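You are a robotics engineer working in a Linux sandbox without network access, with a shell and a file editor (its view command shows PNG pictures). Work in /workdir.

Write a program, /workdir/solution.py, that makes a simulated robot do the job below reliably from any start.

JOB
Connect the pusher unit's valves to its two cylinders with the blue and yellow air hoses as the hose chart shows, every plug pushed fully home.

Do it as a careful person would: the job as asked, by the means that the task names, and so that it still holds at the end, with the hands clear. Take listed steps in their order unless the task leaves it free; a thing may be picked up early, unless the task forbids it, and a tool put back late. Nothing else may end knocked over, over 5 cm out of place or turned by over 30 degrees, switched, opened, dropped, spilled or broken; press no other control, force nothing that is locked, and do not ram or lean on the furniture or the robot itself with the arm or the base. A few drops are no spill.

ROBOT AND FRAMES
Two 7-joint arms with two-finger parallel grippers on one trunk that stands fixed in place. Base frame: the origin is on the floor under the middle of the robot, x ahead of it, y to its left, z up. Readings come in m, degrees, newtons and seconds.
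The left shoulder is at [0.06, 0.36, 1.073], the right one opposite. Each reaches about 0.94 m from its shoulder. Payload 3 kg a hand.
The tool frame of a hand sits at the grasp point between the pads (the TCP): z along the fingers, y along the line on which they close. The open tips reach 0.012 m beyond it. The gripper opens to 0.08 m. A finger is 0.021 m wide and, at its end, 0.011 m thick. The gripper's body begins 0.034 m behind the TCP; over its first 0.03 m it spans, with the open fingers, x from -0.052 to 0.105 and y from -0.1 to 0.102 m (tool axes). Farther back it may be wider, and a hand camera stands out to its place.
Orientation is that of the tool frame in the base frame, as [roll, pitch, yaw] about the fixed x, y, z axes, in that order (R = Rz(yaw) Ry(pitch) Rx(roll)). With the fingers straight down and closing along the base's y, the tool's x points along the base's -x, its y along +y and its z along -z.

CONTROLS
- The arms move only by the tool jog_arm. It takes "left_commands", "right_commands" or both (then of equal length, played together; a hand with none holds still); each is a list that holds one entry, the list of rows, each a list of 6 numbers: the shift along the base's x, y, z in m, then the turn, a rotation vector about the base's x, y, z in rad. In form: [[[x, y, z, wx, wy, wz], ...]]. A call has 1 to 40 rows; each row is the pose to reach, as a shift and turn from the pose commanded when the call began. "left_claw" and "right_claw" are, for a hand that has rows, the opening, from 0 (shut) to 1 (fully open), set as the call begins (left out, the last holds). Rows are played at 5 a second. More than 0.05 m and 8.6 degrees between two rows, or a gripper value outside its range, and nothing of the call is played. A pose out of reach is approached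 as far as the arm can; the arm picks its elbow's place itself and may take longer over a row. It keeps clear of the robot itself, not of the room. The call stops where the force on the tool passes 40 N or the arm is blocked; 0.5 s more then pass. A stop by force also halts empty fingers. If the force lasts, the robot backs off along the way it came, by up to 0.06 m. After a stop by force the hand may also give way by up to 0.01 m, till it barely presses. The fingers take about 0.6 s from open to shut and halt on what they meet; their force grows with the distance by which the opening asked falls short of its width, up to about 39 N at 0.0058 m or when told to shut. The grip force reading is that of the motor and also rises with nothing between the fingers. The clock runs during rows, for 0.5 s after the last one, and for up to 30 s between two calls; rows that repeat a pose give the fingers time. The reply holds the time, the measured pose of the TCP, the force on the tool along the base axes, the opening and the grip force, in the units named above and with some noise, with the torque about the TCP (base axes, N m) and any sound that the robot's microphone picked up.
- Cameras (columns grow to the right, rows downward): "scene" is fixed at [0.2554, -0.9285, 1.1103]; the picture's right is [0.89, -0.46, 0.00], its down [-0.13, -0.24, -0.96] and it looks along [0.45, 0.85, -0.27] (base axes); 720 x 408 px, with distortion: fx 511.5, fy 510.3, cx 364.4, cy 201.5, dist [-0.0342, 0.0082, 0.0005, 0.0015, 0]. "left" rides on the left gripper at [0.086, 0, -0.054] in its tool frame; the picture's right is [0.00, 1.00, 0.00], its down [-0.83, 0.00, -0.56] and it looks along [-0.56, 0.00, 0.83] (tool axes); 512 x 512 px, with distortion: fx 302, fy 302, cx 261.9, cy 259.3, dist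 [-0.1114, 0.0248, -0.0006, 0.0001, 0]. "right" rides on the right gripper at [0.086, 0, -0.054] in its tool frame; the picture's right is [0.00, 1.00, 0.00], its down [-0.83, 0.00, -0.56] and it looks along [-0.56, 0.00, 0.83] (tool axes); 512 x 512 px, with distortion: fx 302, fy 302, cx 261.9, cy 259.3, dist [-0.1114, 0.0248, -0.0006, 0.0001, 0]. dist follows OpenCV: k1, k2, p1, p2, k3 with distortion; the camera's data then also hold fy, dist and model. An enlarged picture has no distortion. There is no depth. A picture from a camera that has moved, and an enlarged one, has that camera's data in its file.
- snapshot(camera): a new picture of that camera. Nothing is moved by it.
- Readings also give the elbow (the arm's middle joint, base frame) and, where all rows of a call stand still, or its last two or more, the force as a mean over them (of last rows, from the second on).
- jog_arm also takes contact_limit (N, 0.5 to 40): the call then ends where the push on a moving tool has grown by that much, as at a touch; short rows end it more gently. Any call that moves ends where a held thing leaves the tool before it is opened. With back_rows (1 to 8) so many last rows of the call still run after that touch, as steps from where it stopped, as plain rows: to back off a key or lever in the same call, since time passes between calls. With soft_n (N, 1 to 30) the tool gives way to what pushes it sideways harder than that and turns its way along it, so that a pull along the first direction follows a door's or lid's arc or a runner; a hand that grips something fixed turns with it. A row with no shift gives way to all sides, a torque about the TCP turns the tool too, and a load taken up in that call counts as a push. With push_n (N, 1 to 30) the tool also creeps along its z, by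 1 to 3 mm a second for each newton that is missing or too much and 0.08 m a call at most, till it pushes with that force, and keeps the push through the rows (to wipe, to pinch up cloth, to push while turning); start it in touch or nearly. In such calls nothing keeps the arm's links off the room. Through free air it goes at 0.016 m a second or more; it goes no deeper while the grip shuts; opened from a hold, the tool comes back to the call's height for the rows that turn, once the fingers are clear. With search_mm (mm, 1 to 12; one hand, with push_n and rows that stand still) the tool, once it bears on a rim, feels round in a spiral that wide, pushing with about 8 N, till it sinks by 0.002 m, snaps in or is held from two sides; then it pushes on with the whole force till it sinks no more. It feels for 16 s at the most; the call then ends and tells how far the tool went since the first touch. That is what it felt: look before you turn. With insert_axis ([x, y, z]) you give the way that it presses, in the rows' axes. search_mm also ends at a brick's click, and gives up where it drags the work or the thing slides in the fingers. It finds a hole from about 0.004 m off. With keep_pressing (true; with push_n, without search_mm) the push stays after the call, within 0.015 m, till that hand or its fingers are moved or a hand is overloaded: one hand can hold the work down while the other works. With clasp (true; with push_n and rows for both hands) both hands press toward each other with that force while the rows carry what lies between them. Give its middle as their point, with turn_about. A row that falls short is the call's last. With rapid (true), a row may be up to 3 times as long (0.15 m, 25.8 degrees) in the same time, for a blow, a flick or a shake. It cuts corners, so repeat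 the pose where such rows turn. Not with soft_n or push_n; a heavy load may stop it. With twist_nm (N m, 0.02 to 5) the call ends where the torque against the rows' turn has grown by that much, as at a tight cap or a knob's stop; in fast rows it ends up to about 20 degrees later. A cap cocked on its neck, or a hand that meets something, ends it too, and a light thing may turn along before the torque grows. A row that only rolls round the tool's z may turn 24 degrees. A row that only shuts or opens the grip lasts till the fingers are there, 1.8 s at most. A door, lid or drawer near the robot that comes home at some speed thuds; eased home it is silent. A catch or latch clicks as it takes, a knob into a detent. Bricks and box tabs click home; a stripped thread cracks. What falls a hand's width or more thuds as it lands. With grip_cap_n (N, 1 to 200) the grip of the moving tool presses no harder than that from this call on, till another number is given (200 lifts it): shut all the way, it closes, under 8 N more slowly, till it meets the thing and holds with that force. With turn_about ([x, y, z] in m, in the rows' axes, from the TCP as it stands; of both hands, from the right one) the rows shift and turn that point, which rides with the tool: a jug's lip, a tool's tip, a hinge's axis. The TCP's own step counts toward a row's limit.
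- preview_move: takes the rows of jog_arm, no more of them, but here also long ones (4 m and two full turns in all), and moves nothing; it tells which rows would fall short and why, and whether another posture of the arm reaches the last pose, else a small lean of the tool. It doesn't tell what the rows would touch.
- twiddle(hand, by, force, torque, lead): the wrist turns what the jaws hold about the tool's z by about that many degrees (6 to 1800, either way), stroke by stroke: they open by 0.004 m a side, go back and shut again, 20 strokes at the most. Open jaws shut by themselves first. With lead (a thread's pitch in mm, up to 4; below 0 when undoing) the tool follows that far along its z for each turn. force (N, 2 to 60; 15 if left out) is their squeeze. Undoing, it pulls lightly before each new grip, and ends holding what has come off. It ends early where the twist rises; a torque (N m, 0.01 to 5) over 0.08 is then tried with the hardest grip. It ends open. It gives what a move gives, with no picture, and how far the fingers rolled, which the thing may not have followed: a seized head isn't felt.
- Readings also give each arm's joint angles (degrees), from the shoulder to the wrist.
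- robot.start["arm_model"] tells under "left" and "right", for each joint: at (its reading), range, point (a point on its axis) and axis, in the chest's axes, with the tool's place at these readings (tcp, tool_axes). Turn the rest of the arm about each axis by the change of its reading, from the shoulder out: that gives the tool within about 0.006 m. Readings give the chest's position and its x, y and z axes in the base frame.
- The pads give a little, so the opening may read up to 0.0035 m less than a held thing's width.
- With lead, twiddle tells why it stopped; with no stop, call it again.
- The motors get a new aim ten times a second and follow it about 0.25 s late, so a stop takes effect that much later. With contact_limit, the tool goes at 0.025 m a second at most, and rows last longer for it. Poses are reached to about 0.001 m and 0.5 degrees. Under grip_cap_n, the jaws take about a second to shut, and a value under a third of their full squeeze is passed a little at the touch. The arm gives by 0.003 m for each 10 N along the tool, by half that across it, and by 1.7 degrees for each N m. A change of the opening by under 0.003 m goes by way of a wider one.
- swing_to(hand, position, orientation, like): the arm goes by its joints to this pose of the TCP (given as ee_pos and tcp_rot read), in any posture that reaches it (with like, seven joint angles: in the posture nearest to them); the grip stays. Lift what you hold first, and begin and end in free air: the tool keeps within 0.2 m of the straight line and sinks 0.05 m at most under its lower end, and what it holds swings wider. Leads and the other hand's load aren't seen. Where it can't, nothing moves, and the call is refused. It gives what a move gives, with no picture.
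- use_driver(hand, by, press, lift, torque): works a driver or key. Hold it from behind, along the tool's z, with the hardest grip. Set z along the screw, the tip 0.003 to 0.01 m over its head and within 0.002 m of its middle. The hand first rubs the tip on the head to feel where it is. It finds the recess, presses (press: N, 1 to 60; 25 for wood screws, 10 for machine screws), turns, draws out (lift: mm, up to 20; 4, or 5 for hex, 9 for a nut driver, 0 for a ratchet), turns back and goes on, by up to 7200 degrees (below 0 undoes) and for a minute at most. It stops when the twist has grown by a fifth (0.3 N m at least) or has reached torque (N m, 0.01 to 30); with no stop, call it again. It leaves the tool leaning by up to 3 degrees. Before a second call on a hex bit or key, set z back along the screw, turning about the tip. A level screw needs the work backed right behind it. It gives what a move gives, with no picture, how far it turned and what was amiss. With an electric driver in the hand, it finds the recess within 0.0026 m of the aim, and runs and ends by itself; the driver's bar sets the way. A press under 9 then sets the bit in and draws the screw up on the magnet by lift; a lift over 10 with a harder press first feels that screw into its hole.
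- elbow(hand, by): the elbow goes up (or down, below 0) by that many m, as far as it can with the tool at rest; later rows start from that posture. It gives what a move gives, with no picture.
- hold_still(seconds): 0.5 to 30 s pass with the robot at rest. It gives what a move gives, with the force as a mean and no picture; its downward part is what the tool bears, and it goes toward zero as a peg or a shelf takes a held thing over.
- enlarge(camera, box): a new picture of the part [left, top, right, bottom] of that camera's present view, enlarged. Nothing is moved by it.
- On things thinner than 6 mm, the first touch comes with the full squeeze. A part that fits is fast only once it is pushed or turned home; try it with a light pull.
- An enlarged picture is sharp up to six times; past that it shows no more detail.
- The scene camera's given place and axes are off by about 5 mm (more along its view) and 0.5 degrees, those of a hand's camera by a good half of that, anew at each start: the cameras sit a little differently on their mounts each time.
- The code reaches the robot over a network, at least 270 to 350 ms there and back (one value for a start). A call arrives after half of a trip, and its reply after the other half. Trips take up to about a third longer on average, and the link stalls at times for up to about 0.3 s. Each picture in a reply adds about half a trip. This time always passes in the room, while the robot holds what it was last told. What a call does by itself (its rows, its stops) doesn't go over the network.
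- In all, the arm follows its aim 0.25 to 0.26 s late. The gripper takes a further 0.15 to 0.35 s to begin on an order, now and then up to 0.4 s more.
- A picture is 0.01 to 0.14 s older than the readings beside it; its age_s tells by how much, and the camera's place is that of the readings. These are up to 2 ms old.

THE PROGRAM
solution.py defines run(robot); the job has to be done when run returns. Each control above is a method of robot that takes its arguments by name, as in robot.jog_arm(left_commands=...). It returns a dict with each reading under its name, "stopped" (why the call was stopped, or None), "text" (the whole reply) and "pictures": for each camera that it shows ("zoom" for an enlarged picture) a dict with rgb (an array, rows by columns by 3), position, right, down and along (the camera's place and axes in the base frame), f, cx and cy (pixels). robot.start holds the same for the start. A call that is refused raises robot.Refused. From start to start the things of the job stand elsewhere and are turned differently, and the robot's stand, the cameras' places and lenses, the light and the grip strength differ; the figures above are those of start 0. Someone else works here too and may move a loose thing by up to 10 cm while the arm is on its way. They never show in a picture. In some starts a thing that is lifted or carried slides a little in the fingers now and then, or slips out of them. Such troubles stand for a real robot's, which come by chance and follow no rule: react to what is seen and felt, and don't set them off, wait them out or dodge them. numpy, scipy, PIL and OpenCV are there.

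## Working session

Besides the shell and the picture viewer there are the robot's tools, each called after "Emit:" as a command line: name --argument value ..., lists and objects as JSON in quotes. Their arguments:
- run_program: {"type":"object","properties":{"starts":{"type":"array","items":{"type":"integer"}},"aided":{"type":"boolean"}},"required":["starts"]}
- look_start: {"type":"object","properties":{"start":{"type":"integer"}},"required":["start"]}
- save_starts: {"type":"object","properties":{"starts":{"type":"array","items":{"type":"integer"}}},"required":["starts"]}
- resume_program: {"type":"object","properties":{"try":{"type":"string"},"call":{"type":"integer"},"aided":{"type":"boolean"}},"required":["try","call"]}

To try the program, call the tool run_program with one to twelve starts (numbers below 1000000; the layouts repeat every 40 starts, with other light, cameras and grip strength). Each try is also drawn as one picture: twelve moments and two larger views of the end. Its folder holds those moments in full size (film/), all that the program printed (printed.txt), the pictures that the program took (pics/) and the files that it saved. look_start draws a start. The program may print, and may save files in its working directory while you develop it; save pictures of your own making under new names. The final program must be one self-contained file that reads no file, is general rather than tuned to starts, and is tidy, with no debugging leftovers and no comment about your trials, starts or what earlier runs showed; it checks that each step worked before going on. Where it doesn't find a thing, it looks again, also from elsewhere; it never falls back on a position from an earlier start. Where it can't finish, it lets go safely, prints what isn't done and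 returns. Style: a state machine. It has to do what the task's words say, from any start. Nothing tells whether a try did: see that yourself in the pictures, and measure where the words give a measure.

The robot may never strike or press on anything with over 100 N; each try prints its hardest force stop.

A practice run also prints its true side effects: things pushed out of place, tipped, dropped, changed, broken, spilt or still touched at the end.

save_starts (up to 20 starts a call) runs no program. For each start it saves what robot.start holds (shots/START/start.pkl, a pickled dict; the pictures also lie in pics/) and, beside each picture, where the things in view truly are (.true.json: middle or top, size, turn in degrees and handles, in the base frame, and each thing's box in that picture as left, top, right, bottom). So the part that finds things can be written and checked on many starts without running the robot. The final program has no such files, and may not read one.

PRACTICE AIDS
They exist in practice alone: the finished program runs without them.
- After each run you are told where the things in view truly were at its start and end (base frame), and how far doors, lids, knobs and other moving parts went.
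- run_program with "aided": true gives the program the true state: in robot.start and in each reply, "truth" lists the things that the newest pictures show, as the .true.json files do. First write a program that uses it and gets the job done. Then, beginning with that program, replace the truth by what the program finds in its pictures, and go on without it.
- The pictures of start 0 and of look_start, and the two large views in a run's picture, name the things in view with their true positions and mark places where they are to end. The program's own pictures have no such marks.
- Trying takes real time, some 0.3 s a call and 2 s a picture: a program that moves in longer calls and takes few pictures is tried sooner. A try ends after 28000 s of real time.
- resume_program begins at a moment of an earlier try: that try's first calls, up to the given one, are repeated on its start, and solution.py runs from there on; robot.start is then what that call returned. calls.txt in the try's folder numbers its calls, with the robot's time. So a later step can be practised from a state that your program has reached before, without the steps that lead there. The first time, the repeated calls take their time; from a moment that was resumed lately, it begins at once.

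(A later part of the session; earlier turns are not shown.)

View /workdir/dev/m.png

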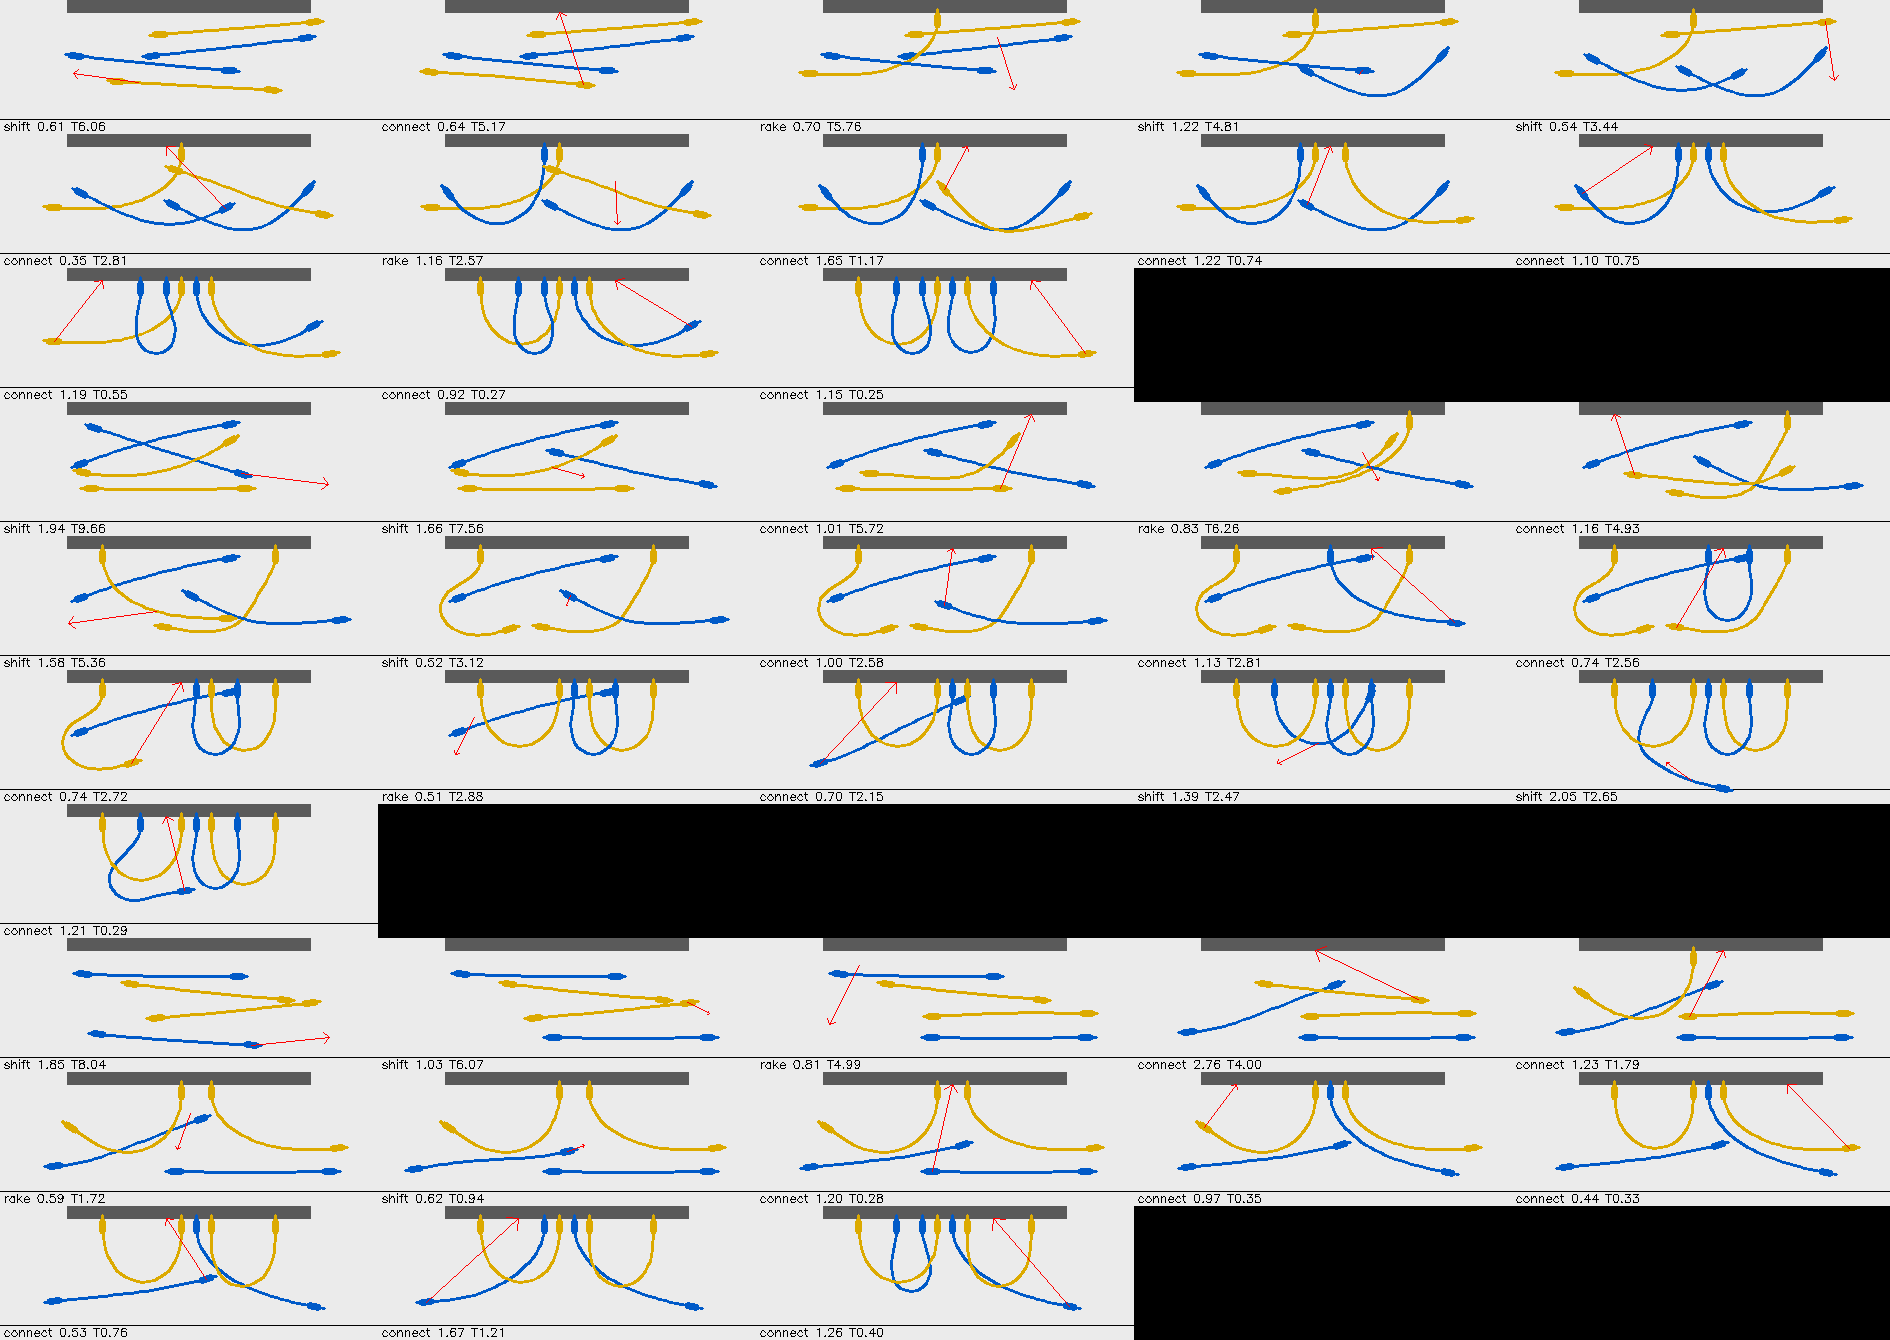

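```bash
cd /workdir && ls && ls src dev runs && wc -l src/*.py && cat src/a_head.py src/b3_bench.py
```

```text
dev
pics
runs
shots
solution.py
src
start0
dev:
base.py
build.sh
cam.py
collect.py
fitv.py
hook.py
io_.py
lib.py
logv.py
m.png
m0.png
m1.png
m2.png
mk.sh
mont.py
probe.py
show.py
t1.py
t2.py
t3.py
t4.py
t5.py
t6.py
t7.py
t8.py

runs:
002_start1
004_start0
005_start1
006_start1
007_start13
008_start1
009_start15
009_start19
009_start2
009_start21
009_start36
009_start5
010_start2
011_start19
011_start21

src:
a_head.py
b2_hoses.py
b3_bench.py
b4_plan.py
b_view.py
c_arm.py
d_job.py
   93 src/a_head.py
  337 src/b2_hoses.py
   85 src/b3_bench.py
  307 src/b4_plan.py
  168 src/b_view.py
   99 src/c_arm.py
  273 src/d_job.py
 1362 total
"""Connects the pusher unit's valves to its cylinders with the four air hoses.

The right arm does the work and its hand camera does the looking; the left arm
stands aside. All planning is done in the unit's own frame, which is found from
the eight coloured port rings: the origin is in the middle of the row of ports,
x points into the ports, y along the row to the left, z up.
"""
from dataclasses import dataclass
from itertools import combinations

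import cv2
import numpy as np
from scipy.ndimage import minimum_filter1d
from scipy.optimize import least_squares
from scipy.spatial import cKDTree
from scipy.spatial.transform import Rotation

BLUE, YELLOW = 0, 1

# The unit's ports: place along the row (m) and colour.
PORTS = {
    "pusher 1 BACK": (0.205, YELLOW), "pusher 1 OUT": (0.115, BLUE),
    "1A": (0.054, BLUE), "1B": (0.018, YELLOW), "2A": (-0.018, BLUE), "2B": (-0.054, YELLOW),
    "pusher 2 OUT": (-0.115, BLUE), "pusher 2 BACK": (-0.205, YELLOW),
}
# The hose chart; the left port of each pair comes first.
CHART = [("pusher 1 OUT", "1A"), ("pusher 1 BACK", "1B"), ("2A", "pusher 2 OUT"), ("2B", "pusher 2 BACK")]

TABLE = -0.035                  # the table top in the unit's frame
RING_R = 0.0085
BARREL_R, BARREL, SHOULDER, NECK_R, STEM = 0.007, 0.030, 0.024, 0.0045, 0.013
TUBE_R, TUBE = 0.0025, 0.342    # the tube runs from one barrel's back to the other's
SHOULDER_PLACE = np.array([0.06, -0.36, 1.073])     # of the right arm, in the base frame


# ---------------------------------------------------------------- geometry

def turn(axis, degrees):
    return Rotation.from_euler(axis, degrees, degrees=True).as_matrix()


def hand_axes(yaw, tilt=0.0):
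    """Tool axes with the fingers down and tipped forward by tilt, the camera behind them."""
    return np.stack([-direction(yaw, tilt), direction(yaw + 90.0, 0.0 * tilt), direction(yaw, tilt - 90.0)], -1)


def direction(heading, pitch=0.0):
    h, p = np.broadcast_arrays(np.radians(heading), np.radians(pitch))
    return np.stack([np.cos(p) * np.cos(h), np.cos(p) * np.sin(h), np.sin(p)], -1)


def wrap(degrees):
    return (degrees + 180.0) % 360.0 - 180.0


def box_corners(x, y, z):
    return np.array([[a, b, c] for a in x for b in y for c in z], float)


def port_place(name):
    return np.array([0.0, PORTS[name][0], 0.0])


@dataclass
class Frame:
    """A place and axes, given in an outer frame."""
    p: np.ndarray
    R: np.ndarray

    def outer(self, points):
        return points @ self.R.T + self.p

    def inner(self, points):
        return (points - self.p) @ self.R

    def __matmul__(self, other):
        return Frame(self.outer(other.p), self.R @ other.R)

    def inverse(self):
        return Frame(-self.p @ self.R, self.R.T)


IDENTITY = Frame(np.zeros(3), np.eye(3))


def tool_frame(reply, side="right"):
    return Frame(np.array(reply[side + "_ee_pos"], float), turn("xyz", reply[side + "_tcp_rot"]))


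def camera_frame(picture):
    u, _, vt = np.linalg.svd(np.array([picture["right"], picture["down"], picture["along"]], float).T)
    return Frame(np.array(picture["position"], float), u @ vt)



# ---------------------------------------------------------------- the bench and the hand

# The unit as boxes: x range, y range and top.
UNIT_PARTS = [((0.002, 0.14), (-0.292, 0.292), -0.027), ((-0.001, 0.11), (-0.262, 0.262), 0.012),
              ((0.004, 0.11), (-0.268, 0.268), 0.026), ((0.004, 0.11), (-0.074, 0.074), 0.032),
              ((0.011, 0.09), (-0.072, 0.072), 0.050), ((0.13, 0.4), (-0.3, 0.3), 0.3)]
STRANGE_TOP = 0.05              # the height assumed for anything else that stands on the table

# Points on the underside of the hand's body, camera and fingers, in the tool frame.
HAND = np.r_[box_corners((-0.052, -0.01, 0.035), np.linspace(-0.104, 0.104, 9), [-0.034]),
             box_corners((0.07, 0.107), (-0.016, 0.016), [-0.04]),
             box_corners((-0.0105, 0.0105), (-0.022, 0, 0.022), [0.012, -0.008]),
             box_corners((-0.0105, 0.0105), (-0.036, 0.036), [-0.025])]
TILT = 20.0                     # the hand's tilt at a port: its body then passes over the valve caps
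GRIP_BACK = 0.018               # how far behind its front a barrel is held
GAP = 0.022                     # the opening with which the fingers go round a plug or a tube
STANDOFF = 0.055                # how far before its port a carried plug is lined up


def touch_height(tilt):
    """The height of the TCP at which the fingertips touch the table."""
    return TABLE + 0.012 * np.cos(np.radians(tilt)) + 0.0105 * np.abs(np.sin(np.radians(tilt)))


def at_height(poses, z):
    poses = np.array(poses, float)
    poses[..., 2] = z
    return poses


def signed_distance(inside):
    """Distance in cells from the marked region, below zero within it."""
    inside = inside.astype(np.uint8)
    return np.clip(cv2.distanceTransform(1 - inside, cv2.DIST_L2, 5) - cv2.distanceTransform(inside, cv2.DIST_L2, 5),
                   -200, 200)


class Bench:
    """Where the table is free, what stands in the hand's way and how far the arm reaches."""
    ORIGIN = np.array([-0.45, -0.66, TABLE])
    CELL = 0.003
    SHAPE = (220, 440, 36)

    def __init__(self, views, shoulder, filled_ports):
        self.shoulder = shoulder
        cells = np.stack(np.meshgrid(*map(np.arange, self.SHAPE[:2]), [0], indexing="ij"), -1)[:, :, 0]
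        points = self.ORIGIN + self.CELL * cells
        x, y = points[..., 0], points[..., 1]
        before_unit = np.abs(y) < 0.3
        green = np.max([sample(view.greenness(), view.project(points)) for view in views], 0)
        green = (green > 0.58 * np.median(green[before_unit & (x > -0.2) & (x < 0)])).astype(np.uint8)
        green = cv2.morphologyEx(green, cv2.MORPH_OPEN, np.ones((3, 3)))
        green = cv2.morphologyEx(green, cv2.MORPH_CLOSE, np.ones((11, 11))) > 0
        self.edge = edge = np.median(x[green.argmax(0), 0][before_unit[0]])
        table = np.where(before_unit, (x >= edge) & (x < 0), green & (x >= edge))
        height = np.where(table | before_unit | (x < edge + 0.02), TABLE - 1, STRANGE_TOP)
        plugs = [((-BARREL, 0), PORTS[name][0] + np.array([-BARREL_R, BARREL_R]), BARREL_R) for name in filled_ports]
        for (x0, x1), (y0, y1), top in UNIT_PARTS + plugs:
            inside = (x >= x0 - 0.0015) & (x <= x1) & (y >= y0 - 0.0015) & (y <= y1 + 0.0015)
            height[inside] = np.maximum(height[inside], top)
        levels = TABLE + self.CELL * np.arange(self.SHAPE[2])
        self.free = self.CELL * np.dstack([signed_distance(height > z - 0.003) for z in levels])
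        self.table = self.CELL * signed_distance(~table)

    def cells(self, points):
        cells = np.round((points - self.ORIGIN[:points.shape[-1]]) / self.CELL).astype(int)
        return tuple(np.moveaxis(np.clip(cells, 0, np.array(self.SHAPE[:points.shape[-1]]) - 1), -1, 0))

    def table_margin(self, points):
        return self.table[self.cells(points[..., :2])]

    def hand_margin(self, poses):
        """For hand poses (x, y, z, yaw, tilt): the room to the nearest fixed thing or to the end of the reach."""
        axes = hand_axes(poses[..., 3], poses[..., 4])
        room = self.free[self.cells(poses[..., None, :3] + HAND @ np.swapaxes(axes, -1, -2))].min(-1) - 0.005
        fingers = axes[..., 2]
        arm = poses[..., :3] - 0.207 * fingers - self.shoulder
        axial = (arm * fingers).sum(-1)
        radial = np.linalg.norm(arm - axial[..., None] * fingers, axis=-1)
        reach = 0.705 - np.hypot(axial, radial - 0.088)
        bearing = np.degrees(np.arctan2(poses[..., 1] - self.shoulder[1], poses[..., 0] - self.shoulder[0]))
        twist = np.minimum(poses[..., 3] - bearing + 130, 170 - np.abs(poses[..., 3]))
        return np.minimum.reduce([room, reach, twist / 1500])
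```

```bash
cd /workdir && cat src/b4_plan.py
```

```text
# ---------------------------------------------------------------- choosing the next step

SLACK_LENGTH = 0.15             # the length over which the table's friction outweighs the tube's stiffness
PLUG_FRICTION = 6.0             # a plug drags so many times harder than a like length of tube
HALF_NODES = np.arange(2 * NODES - 1) / 2
THICKNESS = np.interp(np.minimum(HALF_NODES, HALF_NODES[::-1]), [0, 0.5, 2.5, 3.5], [0.006, 0.007, 0.007, TUBE_R])
TIDY_WORTH = 0.5
PARTNER = {a: b for pair in CHART for a, b in (pair, pair[::-1])}


def link_angles(nodes):
    steps = np.diff(nodes, axis=-2)
    return np.unwrap(np.arctan2(steps[..., 1], steps[..., 0]), axis=-1)


def drag(nodes, held, track, anchored, aloft):
    """Where a springy hose on a rough table goes when one of its nodes is led along a track.

    held and track have one entry for each trial: the node's index, and its places and turns (x, y, degrees;
    NaN for a free turn). anchored: the first plug is in a port. aloft: so many nodes are lifted on either side.
    """
    index, links = np.arange(NODES), np.arange(NODES - 1)
    lever = LINK * ((links < index[:, None]).astype(float) - (links < held[:, None, None]))
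    bends = np.diff(np.eye(NODES - 1), axis=0)
    springs = bends.T @ (np.where((links[:-1] < 2) | (links[:-1] > NODES - 5), 30, 1)[:, None] * bends) / LINK
    friction = np.where((index < 4) | (index > NODES - 5), PLUG_FRICTION, 1.0) * LINK / SLACK_LENGTH ** 3
    friction = friction * np.where((np.abs(index - held[:, None]) < aloft) | (anchored & (index < 11)), 0.05, 1.0)
    fixed = anchored & (index < 4)
    friction[:, fixed] = 1e5
    gripped = (links == held[:, None]) | (links == held[:, None] - 1)
    first_angles = link_angles(nodes)
    angles = np.tile(first_angles, (len(held), 1))
    before = nodes
    for point in np.swapaxes(track, 0, 1):
        place, swing = point[:, None, :2], np.radians(point[:, 2:])
        clamp = 1e4 * gripped * np.isfinite(swing)
        slide = 0.02
        now = place + lever @ np.stack([np.cos(angles), np.sin(angles)], -1)
        for _ in range(4):
            weighted = np.swapaxes(lever * (friction / (slide + 0.001))[..., None], 1, 2)
            pull = weighted @ (now - before)
            slope = (pull[..., 1] * np.cos(angles) - pull[..., 0] * np.sin(angles) + angles @ springs
                     + clamp * (angles - first_angles - np.nan_to_num(swing)))
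            curve = (weighted @ lever) * np.cos(angles[:, None] - angles[..., None]) + springs
            curve[:, links, links] += clamp + 3.0
            angles = angles - np.clip(np.linalg.solve(curve, slope[..., None])[..., 0], -0.6, 0.6)
            now = place + lever @ np.stack([np.cos(angles), np.sin(angles)], -1)
            slide = np.linalg.norm(now - before, axis=-1)
        before = np.where(fixed[:, None], nodes, now)
    return now


def table_poses(places, yaw, tilt):
    """Hand poses with the fingertips on the table."""
    return np.stack(np.broadcast_arrays(places[..., 0], places[..., 1], touch_height(tilt), yaw, tilt), -1)


def beside(poses, points):
    """How far points lie ahead of the hand and to its left."""
    offsets = points - poses[..., None, :2]
    ahead = direction(poses[..., None, 3])
    return (offsets * ahead[..., :2]).sum(-1), offsets[..., 1] * ahead[..., 0] - offsets[..., 0] * ahead[..., 1]


def finger_margin(poses, layouts, opening, hose=None, node=None):
    """The room between the fingers' footprint and the hoses, but for the piece around the node that they take."""
    points = np.repeat(layouts, 2, axis=-2)
    points = (points[..., 1:, :] + points[..., :-1, :]) / 2
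    ahead, left = beside(poses[:, None], points)
    over = np.stack([np.abs(ahead) - 0.013, np.abs(left) - opening / 2 - 0.0115])
    room = np.hypot(*np.maximum(over, 0)) + np.minimum(over.max(0), 0) - THICKNESS - 0.001
    if hose is not None:
        room[:, hose] += np.abs(HALF_NODES - np.reshape(node, (-1, 1))) < 4
    return room.min((1, 2))


def touching(line, other):
    """From 0 to 1: whether two lines of nodes cross or lie against each other."""
    gaps = line[..., :, None, :].astype(np.float32) - other[..., None, :, :].astype(np.float32)
    return np.clip((0.015 - np.sqrt(np.einsum("...k,...k", gaps, gaps).min((-1, -2)))) / 0.006, 0, 1)


def pushed(before, after):
    """How far the ends of a hose were pushed ahead, which is less sure than pulling."""
    outward = (before[[0, -1]] - before[[3, -4]]) / (3 * LINK)
    return np.maximum(((after - before)[..., [0, -1], :] * outward).sum(-1), 0)


def side_of(port):
    """1 for the left half of the unit, -1 for the right."""
    return np.sign(PORTS[port][0])


@dataclass
class Step:
    """The fingers go down at grip, to a node of the hose. They then bring its plug to the port (connect),
    carry the node to the goal (shift) or sweep, shut, along the table to the goal (rake)."""
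    kind: str
    hose: Hose
    node: int
    grip: np.ndarray
    goal: np.ndarray = None
    port: str = None
    worth: float = 0.0


class Planner:
    """Weighs each possible step by the layout that it would leave.

    A good layout has one hose of each colour before either half of the unit, apart from the others and from the
    table's edge, with room for the fingers at its plugs. Nothing then has to be drawn out from under a loop.
    """

    def __init__(self, bench, hoses, setbacks, rng):
        self.bench, self.hoses, self.setbacks, self.rng = bench, hoses, setbacks, rng
        nodes = np.array([hose.nodes() for hose in hoses])
        self.layout, self.heights = nodes[..., :2], nodes[..., 2]
        self.lying = self.heights < TABLE + 0.016
        self.ports = [hose.ports for hose in hoses]
        self.trouble_now = self.trouble(self.layout[None], self.ports)[0]
        self.stuck = [hose.doubtful or not all(hose.plugs) for hose in hoses]

    def grip_margin(self, poses, layouts, hose, node):
        return np.minimum.reduce([self.bench.hand_margin(poses), self.bench.table_margin(poses) - 0.006,
                                  finger_margin(poses, layouts, GAP, hose, node)])

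    @staticmethod
    def plug_poses(nodes, node, port):
        """The grip on a plug. If the other end is in a port, the yaw is counted along the hose, so that turning
        the hand back to 0 makes a plain loop to the partner port."""
        angles = np.degrees(link_angles(nodes))
        if port:
            yaw = angles[:, -1] - angles[:, 0] + 180 * np.sign(PORTS[PARTNER[port]][0] - PORTS[port][0])
        else:
            yaw = wrap(angles[:, 0] + 180 if node == GRIP_NODES[0] else angles[:, -1])
        return table_poses(nodes[:, node], yaw, TILT)

    def hose_trouble(self, layouts, k, seated):
        """About how many steps of tidying an unfinished hose needs, if it is to serve the left half or the right."""
        nodes = layouts[:, k]
        margins = np.array([self.grip_margin(self.plug_poses(nodes, node, seated), layouts, k, node)
                            for node in GRIP_NODES[bool(seated):]])
        needs = 0.5 - 0.5 * np.tanh((margins - 0.002) / 0.009) + np.clip(-7 * margins, 0, 1.5)
        brink = np.maximum(self.bench.edge + 0.055 - nodes[..., 0].min(1), 0) / 0.03
        astray = 2 * np.maximum(0.005 - self.bench.table_margin(nodes[:, 4 * bool(seated):]), 0).sum(1)
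        common = astray + brink * np.minimum(brink, 2) * (0.4 if seated else 1.0)
        troubles = []
        for side in (1, -1):
            inner = np.argmin(side * nodes[:, GRIP_NODES[bool(seated):], 1], axis=1)
            need = 0.5 * (np.take_along_axis(needs, inner[None], 0)[0] + needs.sum(0))
            across = 7 * np.maximum((-side * nodes[..., 1]).max(1) - 0.07, 0)
            troubles.append(common + need + across + (np.inf if seated and side != side_of(seated) else 0))
        return troubles

    def trouble(self, layouts, ports):
        total = np.zeros(len(layouts))
        for colour in (BLUE, YELLOW):
            options = [[0 if side == side_of(ends[0]) else np.inf for side in (1, -1)] if all(ends)
                       else self.hose_trouble(layouts, k, ends[0])
                       for k, ends in enumerate(ports) if self.hoses[k].colour == colour] + [[0, 0]] * 2
            total += np.minimum(np.minimum(options[0][0] + options[1][1], options[0][1] + options[1][0]), 50)
        for i, j in combinations(range(len(ports)), 2):
            if not (all(ports[i]) and all(ports[j])):
                total += 0.25 * touching(layouts[:, i], layouts[:, j])
        return total

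    def failures(self, kind, poses):
        """How often a step of this kind has gone wrong at these places."""
        return sum((np.linalg.norm(poses[..., :2] - step.grip[:2], axis=-1) < 0.015) * 1.0
                   for step in self.setbacks if step.kind == kind) + np.zeros(poses.shape[:-1])

    def connections(self):
        filled = {port for ends in self.ports for port in ends}
        for k, hose in enumerate(self.hoses):
            seated = hose.ports[0]
            if seated:
                ports = [] if hose.doubtful or PARTNER[seated] in filled else [PARTNER[seated]]
            else:
                ports = [port for pair in CHART for port in pair
                         if PORTS[port][1] == hose.colour and not filled & set(pair)]
            for end, node in enumerate(GRIP_NODES):
                if not hose.plugs[end] or hose.ports[end] or not ports:
                    continue
                grip = self.plug_poses(self.layout[None, k], node, seated)[0]
                if not self.lying[k, node] or self.failures("connect", grip) > 1:
                    self.stuck[k] = True
                elif self.grip_margin(grip[None], self.layout[None], k, node)[0] > 0:
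                    yield from (self.connection(k, node, grip, port) for port in ports)

    def connection(self, k, node, grip, port):
        hose, line = self.hoses[k], self.layout[k]
        seated, y = hose.ports[0], PORTS[port][0]
        track = np.linspace([*grip[:2], 0], [-STANDOFF - GRIP_BACK, y, -grip[3]], 9)[1:]
        track = np.r_[track, [[-GRIP_BACK, y, -grip[3]]]]
        nodes = drag(line, np.array([node]), track[None], bool(seated), 14)[0]
        layout, ports = self.layout.copy(), list(self.ports)
        layout[k] = nodes if seated or node == GRIP_NODES[0] else nodes[::-1]
        ports[k] = (seated, port) if seated else (port, None)
        scooped = sum(chance * (0.4 if all(other.ports) else 1.5) * (1 if seated or abs(at - node) < 22 else 0.3)
                      for at, other, chance in hose.burdens)
        risk = (scooped + 4 * pushed(line, nodes)[int(node == GRIP_NODES[0])] + 0.5 * self.failures("connect", grip)
                + 0.5 * np.linalg.norm(track[-1, :2] - grip[:2]))
        worth = (1.0 if seated else 1.3) + self.trouble_now - self.trouble(layout[None], ports)[0] - risk
        return Step("connect", hose, node, grip, port=port, worth=worth)

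    def best(self, kind, k, nodes, grips, goals, layouts, risk):
        """The best of these ways to tidy; k and nodes tell where each one takes hold."""
        moved = np.linalg.norm(layouts - self.layout, axis=-1)
        anchors = np.array([bool(ends[0]) for ends in self.ports])
        kink = np.degrees(np.abs(np.diff(link_angles(layouts) - link_angles(self.layout), axis=-1))).max((1, 2))
        freed = np.clip(moved[:, self.stuck][..., GRIP_NODES].max((1, 2), initial=0) / 0.05, 0, 1)
        risk = (risk + 0.5 * self.failures(kind, grips) + 0.03 * np.maximum(kink - 12, 0)
                + 0.6 * np.linalg.norm(goals[:, :2] - grips[:, :2], axis=1) + np.abs(goals[:, 3] - grips[:, 3]) / 500
                + 300 * moved[:, anchors, :4].max((1, 2), initial=0))
        worth = self.trouble_now - self.trouble(layouts, self.ports) + 0.8 * freed - risk
        i = np.argmax(worth)
        return Step(kind, self.hoses[k[i]], nodes[i], grips[i], goals[i], worth=worth[i])

    def holds(self, k):
        """The nodes of a hose that can be gripped, with the hand's poses there; its plugs come up more often."""
        hose, line = self.hoses[k], self.layout[k]
        last = NODES - 6 if all(hose.plugs) else min(len(hose.path) // 2, NODES - 6)
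        holds = [(node, 0.0) for node in range(8 if hose.ports[0] else 6, last)]
        holds += [(node, tilt) for node, plug in zip(GRIP_NODES, hose.plugs) if plug and not plug.port
                  for tilt in (0.0, TILT)] * 5
        nodes, tilts = np.repeat(np.reshape(holds, (-1, 2)), 2, axis=0).T
        nodes = nodes.astype(int)
        along = line[nodes + 1] - line[nodes - 1]
        yaws = wrap(np.degrees(np.arctan2(along[:, 1], along[:, 0])) + 180 * (np.arange(len(nodes)) % 2))
        grips = table_poses(line[nodes], yaws, tilts)
        grips[:, 2] = np.where(self.lying[k, nodes], grips[:, 2], self.heights[k, nodes] + 0.005)
        usable = self.grip_margin(grips, self.layout[None], k, nodes) > np.where(np.isin(nodes, GRIP_NODES), 0, 0.002)
        return nodes[usable], grips[usable]

    def shifts(self, k, count=450):
        """Carries a plug or a piece of tube of hose k to another place."""
        line, seated = self.layout[k], self.ports[k][0]
        nodes, grips = self.holds(k)
        if not len(nodes):
            return
        picks = self.rng.integers(len(nodes), size=8 * count)
        nodes, grips = nodes[picks], grips[picks]
        spread = np.where(self.rng.random((len(picks), 1)) < 0.5, [0.04, 0.05, 0, 25, 0], [0.07, 0.18, 0, 25, 0])
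        goals = at_height(grips + spread * self.rng.standard_normal(grips.shape), touch_height(grips[:, 4]))
        good = ((self.bench.hand_margin(goals) > 0.002) & (self.bench.table_margin(goals) > 0.02)
                & (goals[:, 0] > self.bench.edge + 0.04))
        if len(self.layout) > 1:
            good &= finger_margin(goals, np.delete(self.layout, k, axis=0)[None], GAP) > 0.002
        if seated:
            good &= np.linalg.norm(goals[:, :2] - line[3], axis=1) < 0.9 * LINK * (nodes - 3)
        nodes, grips, goals = nodes[good][:count], grips[good][:count], goals[good][:count]
        if not len(nodes):
            return
        track = np.linspace(np.c_[grips[:, :2], 0 * nodes], np.c_[goals[:, :2], goals[:, 3] - grips[:, 3]], 5, axis=1)
        track = np.concatenate([track[:, 1:], track[:, -1:] * [1, 1, np.nan]], 1)
        layouts = np.repeat(self.layout[None], len(nodes), 0)
        layouts[:, k] = drag(line, nodes, track, bool(seated), 7)
        lengths = np.c_[nodes, NODES - 1 - nodes] / NODES
        risk = 6 * (pushed(line, layouts[:, k]) * lengths ** 2).sum(1) + 0.15 * ~np.isin(nodes, GRIP_NODES)
        way = np.linspace(grips[:, :2], goals[:, :2], 20, axis=1)
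        above = {id(other): chance for _, other, chance in self.hoses[k].burdens}
        for j, other in enumerate(self.hoses):
            if j != k:
                risk = risk + (0.4 * bool(other.ports[0]) + above.get(id(other), 0)) * touching(way, self.layout[j])
        yield self.best("shift", np.full(len(nodes), k), nodes, grips, goals, layouts, risk)

    def rakes(self, count=250):
        """Sweeps whatever lies in the way of the shut fingers toward the robot."""
        open_hoses = [k for k, ends in enumerate(self.ports) if not all(ends)]
        k, nodes = self.rng.choice(open_hoses, 8 * count), self.rng.integers(4, NODES - 4, 8 * count)
        yaws = self.rng.uniform(-30, 30, len(k))
        ahead = direction(yaws)[:, :2]
        grips = table_poses(self.layout[k, nodes] + self.rng.uniform(0.018, 0.03, (len(k), 1)) * ahead, yaws, TILT)
        lengths = self.rng.uniform(0.05, 0.18, len(k))
        goals = table_poses(grips[:, :2] - lengths[:, None] * ahead, yaws, TILT)
        traced = np.array([NODES if all(hose.plugs) else len(hose.path) // 2 for hose in self.hoses])
        good = (self.lying[k, nodes] & (nodes < traced[k]) & (finger_margin(grips, self.layout[None], 0.0) > 0)
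                & (goals[:, 0] > self.bench.edge + 0.065)
                & (self.bench.hand_margin(np.linspace(grips, goals, 8)).min(0) > 0))
        k, nodes, grips, goals, lengths = (values[good][:count] for values in (k, nodes, grips, goals, lengths))
        layouts = np.repeat(self.layout[None], len(k), 0)
        risk = np.zeros(len(k))
        for j, line in enumerate(self.layout):
            ahead, left = beside(grips, line)
            depth = np.where((np.abs(left) < 0.0125) & (ahead < 0), ahead + lengths[:, None] + 0.009, -1)
            hit = np.flatnonzero(depth.max(1) > 0)
            if all(self.ports[j]):
                risk[hit] += 1.5
            elif len(hit):
                held = depth[hit].argmax(1)
                ends = line[held] - depth[hit, held, None] * direction(grips[hit, 3])[:, :2]
                track = np.linspace(np.c_[line[held], held * np.nan], np.c_[ends, held * np.nan], 5, axis=1)[:, 1:]
                layouts[hit, j] = drag(line, held, track, bool(self.ports[j][0]), 0)
                risk[hit] += np.where((held > 3) & (held < NODES - 4) & self.lying[j, held], 0.15, 1.5)
        if len(k):
            yield self.best("rake", k, nodes, grips, goals, layouts, risk)

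    def choose(self, patient):
        """Tidies first where that is worth a step; without patience it connects whenever it can."""
        connect = max(self.connections(), key=lambda step: step.worth, default=None)
        if connect and not (patient and (self.trouble_now > TIDY_WORTH or any(self.stuck))):
            return connect
        tidying = [step for k, ends in enumerate(self.ports) if not all(ends) for step in self.shifts(k)]
        tidy = max(tidying + list(self.rakes()), key=lambda step: step.worth, default=None)
        return tidy if not connect or tidy and tidy.worth > min(TIDY_WORTH, max(connect.worth, 0.15)) else connect
```

```bash
cd /workdir && cat src/c_arm.py src/d_job.py
```

```text
# ---------------------------------------------------------------- the arm

def hand_frame(pose):
    return Frame(np.asarray(pose[:3], float), hand_axes(pose[3], pose[4]))


class Arm:
    """Moves one arm to hand poses (x, y, z, yaw, tilt) in the work frame, and takes its camera's pictures."""

    def __init__(self, robot, side):
        self.robot, self.side = robot, side
        self.reply = robot.start
        self.work = IDENTITY
        self.mount = tool_frame(robot.start, side).inverse() @ camera_frame(robot.start["pictures"][side])
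        self.camera_error = IDENTITY
        self.gains = None
        self.heard = []

    @property
    def frame(self):
        return self.work.inverse() @ tool_frame(self.reply, self.side)

    @property
    def pose(self):
        frame = self.frame
        yaw = np.degrees(np.arctan2(-frame.R[0, 1], frame.R[1, 1]))
        fingers = frame.R[:, 2]
        return np.r_[frame.p, yaw, np.degrees(np.arctan2(fingers @ direction(yaw), -fingers[2]))]

    @property
    def width(self):
        return self.reply[self.side + "_width"]

    def play(self, rows, **options):
        """One call through these poses; False if it was stopped."""
        here = tool_frame(self.reply, self.side)
        frames = [self.work @ hand_frame(row) for row in rows]
        offsets = [np.r_[frame.p - here.p, Rotation.from_matrix(frame.R @ here.R.T).as_rotvec()].tolist()
                   for frame in frames]
        self.reply = self.robot.jog_arm(**{self.side + "_commands": [offsets]}, **options)
        self.heard.append(str(self.reply.get("heard", "")))
        return not self.reply["stopped"]

    def move(self, *poses, step=0.04, rest=1, **options):
        """Goes through the poses; False if it was stopped or fell short."""
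        rows = [self.pose]
        for pose in np.array(poses, float):
            change = pose - rows[-1]
            count = max(np.linalg.norm(change[:3]) / step, np.linalg.norm(change[3:]) / 7.5, 1)
            rows += list(np.linspace(rows[-1], pose, int(np.ceil(count)) + 1)[1:])
        goal = rows[-1]
        rows = rows[1:] + [goal] * rest
        while rows:
            turned = np.abs(np.array(rows[:40])[:, 3] - self.pose[3]) > 150
            count = turned.argmax() if turned.any() else 40
            if not self.play(rows[:count], **options):
                return False
            rows = rows[count:]
        miss = np.abs(self.pose - goal)
        return miss[:3].max() < 0.008 and miss[3:].max() < 4

    def settle(self, pose, **options):
        """Goes to the pose and takes out what is left of the error."""
        for _ in range(3):
            if not self.move(pose, step=0.01, rest=2, **options):
                return False
            if np.abs(self.pose - pose)[:3].max() < 0.0005:
                break
        return True

    def set_opening(self, opening):
        self.play([self.pose] * 4, **self.claw(opening))

    def claw(self, opening):
        return {self.side + "_claw": opening / 0.08}

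    def view(self, picture, hide_hand=True):
        given = self.work.inverse() @ camera_frame(picture)
        view = View(picture, given @ self.camera_error, given @ self.mount.inverse())
        if hide_hand:
            view.hide_hand(self.width)
        if self.gains is None:
            self.gains = colour_gains(view)
        view.classify(self.gains)
        return view

    def look(self):
        return self.view(self.robot.snapshot(camera=self.side)["pictures"][self.side])

    def look_at(self, point, radius, hide_hand=True):
        """An enlarged picture of what lies within this radius of the point."""
        lens = self.robot.start["pictures"][self.side]
        whole = View(lens, self.frame @ self.mount @ self.camera_error, self.frame)
        half = radius / whole.pixel_size(point)
        middle = np.clip(whole.project(point), half, np.array(whole.rgb.shape[1::-1]) - half - 1)
        box = [int(round(edge)) for edge in np.r_[middle - half, middle + half]]
        return self.view(self.robot.enlarge(camera=self.side, box=box)["pictures"]["zoom"], hide_hand)


# ---------------------------------------------------------------- the job

PARKED = (0.35, 0.5, 1.12, 0, 0)                # the left hand, in the base frame
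SEARCH_POSES = [(0.62, -0.15, 1.0, 0, 5), (0.55, -0.15, 1.08, 0, 5), (0.58, -0.32, 1.05, 0, 5),
                (0.58, 0.02, 1.05, 0, 5), (0.48, -0.15, 1.08, 0, 15)]
CALIBRATION_POSES = [(-0.08, 0.10, 0.10, 0, 28), (-0.09, 0.06, 0.11, -45, 12), (-0.09, -0.06, 0.11, 45, 12),
                     (-0.08, -0.10, 0.10, 0, 28), (-0.07, 0, 0.14, 0, -12)]
SURVEY_POSES = np.array([(-0.17, -0.22, 0.235, 0, 0), (-0.10, -0.08, 0.21, 0, -15),
                         (-0.10, 0.08, 0.21, 0, -15), (-0.17, 0.22, 0.235, 0, 0)])
TRAVEL_HEIGHT = 0.11
MOST_STEPS = 45


class Job:
    """The state machine: each state is a method that returns the next one, or None at the end."""

    def __init__(self, robot):
        self.robot = robot
        self.arm = Arm(robot, "right")
        self.rng = np.random.default_rng(0)
        self.search_poses = list(SEARCH_POSES)
        self.latched = set()        # ports whose plug has gone home and withstood a pull
        self.setbacks = []          # steps that went wrong
        self.steps = self.tidied = self.relooks = self.attempts = 0
        self.hoses, self.bench, self.step = [], None, None
        self.held = None            # the gripped plug, in the tool frame

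    def run(self):
        state = self.prepare
        while state:
            state = state()

    # ---- looking

    def prepare(self):
        Arm(self.robot, "left").move(PARKED)
        return self.find_unit

    def find_unit(self):
        arm = self.arm
        arm.work = IDENTITY
        if not self.search_poses:
            return self.finish
        arm.move(self.search_poses.pop(0), **arm.claw(0.08))
        unit = find_port_row(arm.look())
        if unit is None or np.linalg.norm(unit.p - arm.frame.p) > 0.45:
            return self.find_unit
        arm.work = unit
        return self.calibrate

    def calibrate(self):
        """Measures the unit's place and the camera's mounting from several close views of the port rings."""
        arm, sightings = self.arm, []
        for pose in CALIBRATION_POSES:
            arm.move(pose, rest=2)
            view = arm.look()
            sightings += [(view, name, ring_middle(view, IDENTITY, name)) for name in PORTS]
        sightings = [sighting for sighting in sightings if sighting[2] is not None]
        if len(sightings) < 14:
            return self.find_unit
        unit, error, miss = calibrate(sightings, IDENTITY)
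        if miss > 0.6:
            return self.find_unit
        arm.work, arm.camera_error = arm.work @ unit, error
        return self.survey

    def survey(self):
        """Looks over the whole table, from other places each time it has to look again."""
        arm, views = self.arm, []
        poses = SURVEY_POSES + self.rng.uniform(-1, 1, SURVEY_POSES.shape) * [0.03, 0.04, 0.02, 15, 0] * (self.relooks > 0)
        for pose in poses[::1 if arm.pose[1] < 0 else -1]:
            arm.move(pose, **arm.claw(0.08))
            views.append(arm.look())
        self.bench = Bench(views, arm.work.inner(SHOULDER_PLACE), self.latched)
        self.hoses = find_hoses(views, self.bench, self.latched)
        filled = [port for hose in self.hoses for port in hose.ports if port]
        clear = len(self.hoses) == 4 and all(all(hose.plugs) for hose in self.hoses) and self.latched <= set(filled)
        if not clear and self.relooks < 1:
            self.relooks += 1
            return self.survey
        self.relooks = 0
        self.latched &= set(filled)
        return self.plan

    def plan(self):
        self.steps += 1
        self.attempts = 0
        if all(set(hose.ports) <= self.latched for hose in self.hoses) or self.steps > MOST_STEPS:
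            return self.finish
        for hose in self.hoses:
            for plug, node in zip(hose.plugs, GRIP_NODES):
                if plug and plug.port and plug.port not in self.latched:
                    grip = np.r_[plug.along(-GRIP_BACK)[0], PORTS[plug.port][0], touch_height(TILT) - TABLE - BARREL_R, 0, TILT]
                    self.step = Step("reseat", hose, node, grip, port=plug.port)
                    return self.approach
        self.step = Planner(self.bench, self.hoses, self.setbacks, self.rng).choose(self.tidied < (3 if self.latched else 8))
        if self.step is None:
            self.relooks = 1
            return self.survey
        self.tidied = 0 if self.step.kind == "connect" else self.tidied + 1
        return self.approach

    # ---- taking hold

    def approach(self):
        """Hovers over the grip and checks that the hose still lies there."""
        arm, step = self.arm, self.step
        hover = at_height(step.grip, step.grip[2] + 0.05)
        if not (arm.move(at_height(hover, TRAVEL_HEIGHT), **arm.claw(0.0 if step.kind == "rake" else GAP), rest=0)
                and arm.move(hover, rest=2, step=0.02)):
            return self.set_back
        if step.kind == "connect":
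            seen = step.hose.plugs[GRIP_NODES.index(step.node)]
            view = arm.look_at(seen.along(-0.012), 0.035)
            lying = Plug(seen.colour, np.r_[seen.front[:2], TABLE + BARREL_R], seen.heading)
            plug = fit_plug([view], lying, (0.003, 0.002, 0, 5, 0), band=0.002)
            if plug.quality < 0.45 or np.linalg.norm(plug.front - lying.front) > 0.009:
                return self.set_back
            step.grip = table_poses(plug.along(-GRIP_BACK), step.grip[3] + wrap(plug.heading - step.grip[3]), TILT)
            if self.bench.hand_margin(step.grip) < -0.004:
                return self.set_back
        elif not still_there(arm.look(), step.hose, step.node):
            return self.set_back
        return self.descend

    def descend(self):
        """Brings the fingers down round the hose; the table has to be felt where it is expected."""
        arm, grip = self.arm, self.step.grip
        if not arm.settle(at_height(grip, grip[2] + 0.017), contact_limit=6):
            return self.set_back
        if grip[2] > touch_height(grip[4]) + 0.002:
            return self.grip if arm.settle(grip, contact_limit=5) else self.set_back
        arm.move(at_height(grip, grip[2] + 0.004), at_height(grip, grip[2] - 0.005), step=0.0015, contact_limit=4)
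        touch = arm.pose[2]
        if abs(touch - grip[2]) > 0.0025:
            return self.set_back
        self.step.grip = at_height(grip, touch + (0.0015 if self.step.kind == "rake" else 0.0006))
        arm.move(self.step.grip, rest=0)
        return self.rake if self.step.kind == "rake" else self.grip

    def grip(self):
        arm, step = self.arm, self.step
        on_plug = step.node in GRIP_NODES
        arm.set_opening(0.0 if on_plug else 0.001)
        if not (0.0108 < arm.width < 0.0145 if on_plug else 0.002 < arm.width < 0.0065):
            return self.set_back
        if step.kind == "shift":
            return self.shift
        height = 0.0 if step.kind == "reseat" else TABLE + BARREL_R
        front = np.r_[arm.pose[:2], height] + GRIP_BACK * direction(arm.pose[3])
        self.held = Plug(step.hose.colour, front, arm.pose[3]).moved(arm.frame.inverse())
        return self.insert if step.kind == "reseat" else self.carry

    def lead(self, goal, lowest):
        """Carries what is held over to the goal, as low as the things on the way allow."""
        start = self.arm.pose
        for z in np.arange(lowest, 0.075, 0.005):
            way = np.linspace(at_height(start, z), at_height(goal, z), 30)
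            if self.bench.hand_margin(way).min() > 0:
                break
        return self.arm.move(way[0], way[-1], step=0.015, rest=0, contact_limit=10)

    # ---- tidying

    def rake(self):
        swept = self.arm.move(at_height(self.step.goal, self.step.grip[2]), step=0.01, contact_limit=8)
        return self.release if swept else self.set_back

    def shift(self):
        if not self.lead(self.step.goal, TABLE + 0.035):
            self.setbacks.append(self.step)
        return self.set_down

    def set_down(self):
        """Lowers what is held till it meets the table or whatever lies there."""
        pose = self.arm.pose
        if self.arm.width > 0.002:
            self.arm.move(at_height(pose, touch_height(pose[4]) + 0.0015), step=0.004, contact_limit=4)
        return self.release

    # ---- connecting

    def pose_for(self, front):
        """The hand pose that holds the plug level, facing the unit, with its front at this place."""
        plug = self.held.moved(hand_frame((0, 0, 0, 0, TILT)))
        tilt = np.clip(TILT - plug.pitch, TILT - 2, TILT + 9)
        plug = self.held.moved(hand_frame((0, 0, 0, 0, tilt)))
        return np.r_[front - plug.along(STEM) + [STEM, 0, 0], 0, tilt]

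    def carry(self):
        lined_up = self.pose_for(port_place(self.step.port) - [STANDOFF, 0, 0])
        return self.inspect if self.lead(lined_up, 0.035) else self.take_back

    def inspect(self):
        """Looks how the plug sits between the fingers now."""
        arm = self.arm
        if not arm.move(self.pose_for(port_place(self.step.port) + [-0.022, 0, 0.012]), step=0.01, contact_limit=8):
            return self.take_back
        expected = self.held.moved(arm.frame)
        view = arm.look_at(expected.along(-0.014), 0.02, hide_hand=False)
        plug = fit_held_plug(view, expected)
        self.held = plug.moved(arm.frame.inverse())
        standard = self.held.moved(hand_frame((0, 0, 0, 0, TILT)))
        if plug.quality < 0.35 or not -12 < standard.pitch < 6 or standard.front[0] < 0.0145 or arm.width < 0.0108:
            return self.take_back
        return self.insert

    def insert(self):
        arm, port = self.arm, port_place(self.step.port)
        self.attempts += 1
        if self.step.kind == "connect" and not arm.settle(self.pose_for(port - [STEM + 0.004, 0, 0]), contact_limit=5):
            return self.withdraw
        arm.heard.clear()
        arm.move(self.pose_for(port + [0.009, 0, 0]), step=0.0012, contact_limit=17)
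        snapped = any("snap" in sound for sound in arm.heard)
        short = -self.held.moved(arm.frame).front[0]
        return self.test_hold if snapped or short < 0.002 else self.withdraw

    def test_hold(self):
        """A plug that is home withstands a light pull."""
        arm = self.arm
        home = arm.pose
        arm.move(home - [0.008, 0, 0, 0, 0], step=0.001, contact_limit=6)
        if not arm.reply["stopped"] or home[0] - arm.pose[0] > 0.003 or arm.width < 0.0108:
            return self.withdraw
        self.latched.add(self.step.port)
        return self.release

    def withdraw(self):
        """Draws a plug that has not gone home back from its port."""
        arm = self.arm
        if not arm.move(arm.pose * [0, 1, 1, 1, 1] + [-0.022 - GRIP_BACK, 0, 0, 0, 0], step=0.002, contact_limit=8):
            return self.set_back
        if self.step.kind == "reseat":
            self.step.kind, self.step.grip = "connect", table_poses(np.array([-0.1, arm.pose[1]]), 0.0, TILT)
        return self.inspect if self.attempts < 3 else self.take_back

    def take_back(self):
        """Lays the plug down where it was picked up."""
        self.setbacks.append(self.step)
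        if self.arm.width > 0.002:
            self.lead(self.step.grip, 0.035)
        return self.set_down

    # ---- letting go

    def set_back(self):
        self.setbacks.append(self.step)
        return self.release

    def release(self):
        arm = self.arm
        if self.step.kind != "rake" and arm.width < GAP - 0.003:
            arm.set_opening(GAP)
        pose = arm.pose
        if self.step.kind == "rake":
            pose[:2] += 0.008 * direction(pose[3])[:2]
        arm.move(pose, at_height(pose, max(pose[2], TRAVEL_HEIGHT)), step=0.015, rest=0)
        return self.survey

    def finish(self):
        joined = [set(hose.ports) for hose in self.hoses]
        missing = [pair for pair in CHART if set(pair) not in joined or not set(pair) <= self.latched]
        for pair in missing:
            print("Not done: the hose from %s to %s." % pair)
        if not missing:
            print("All four hoses are connected.")


def run(robot):
    Job(robot).run()
```

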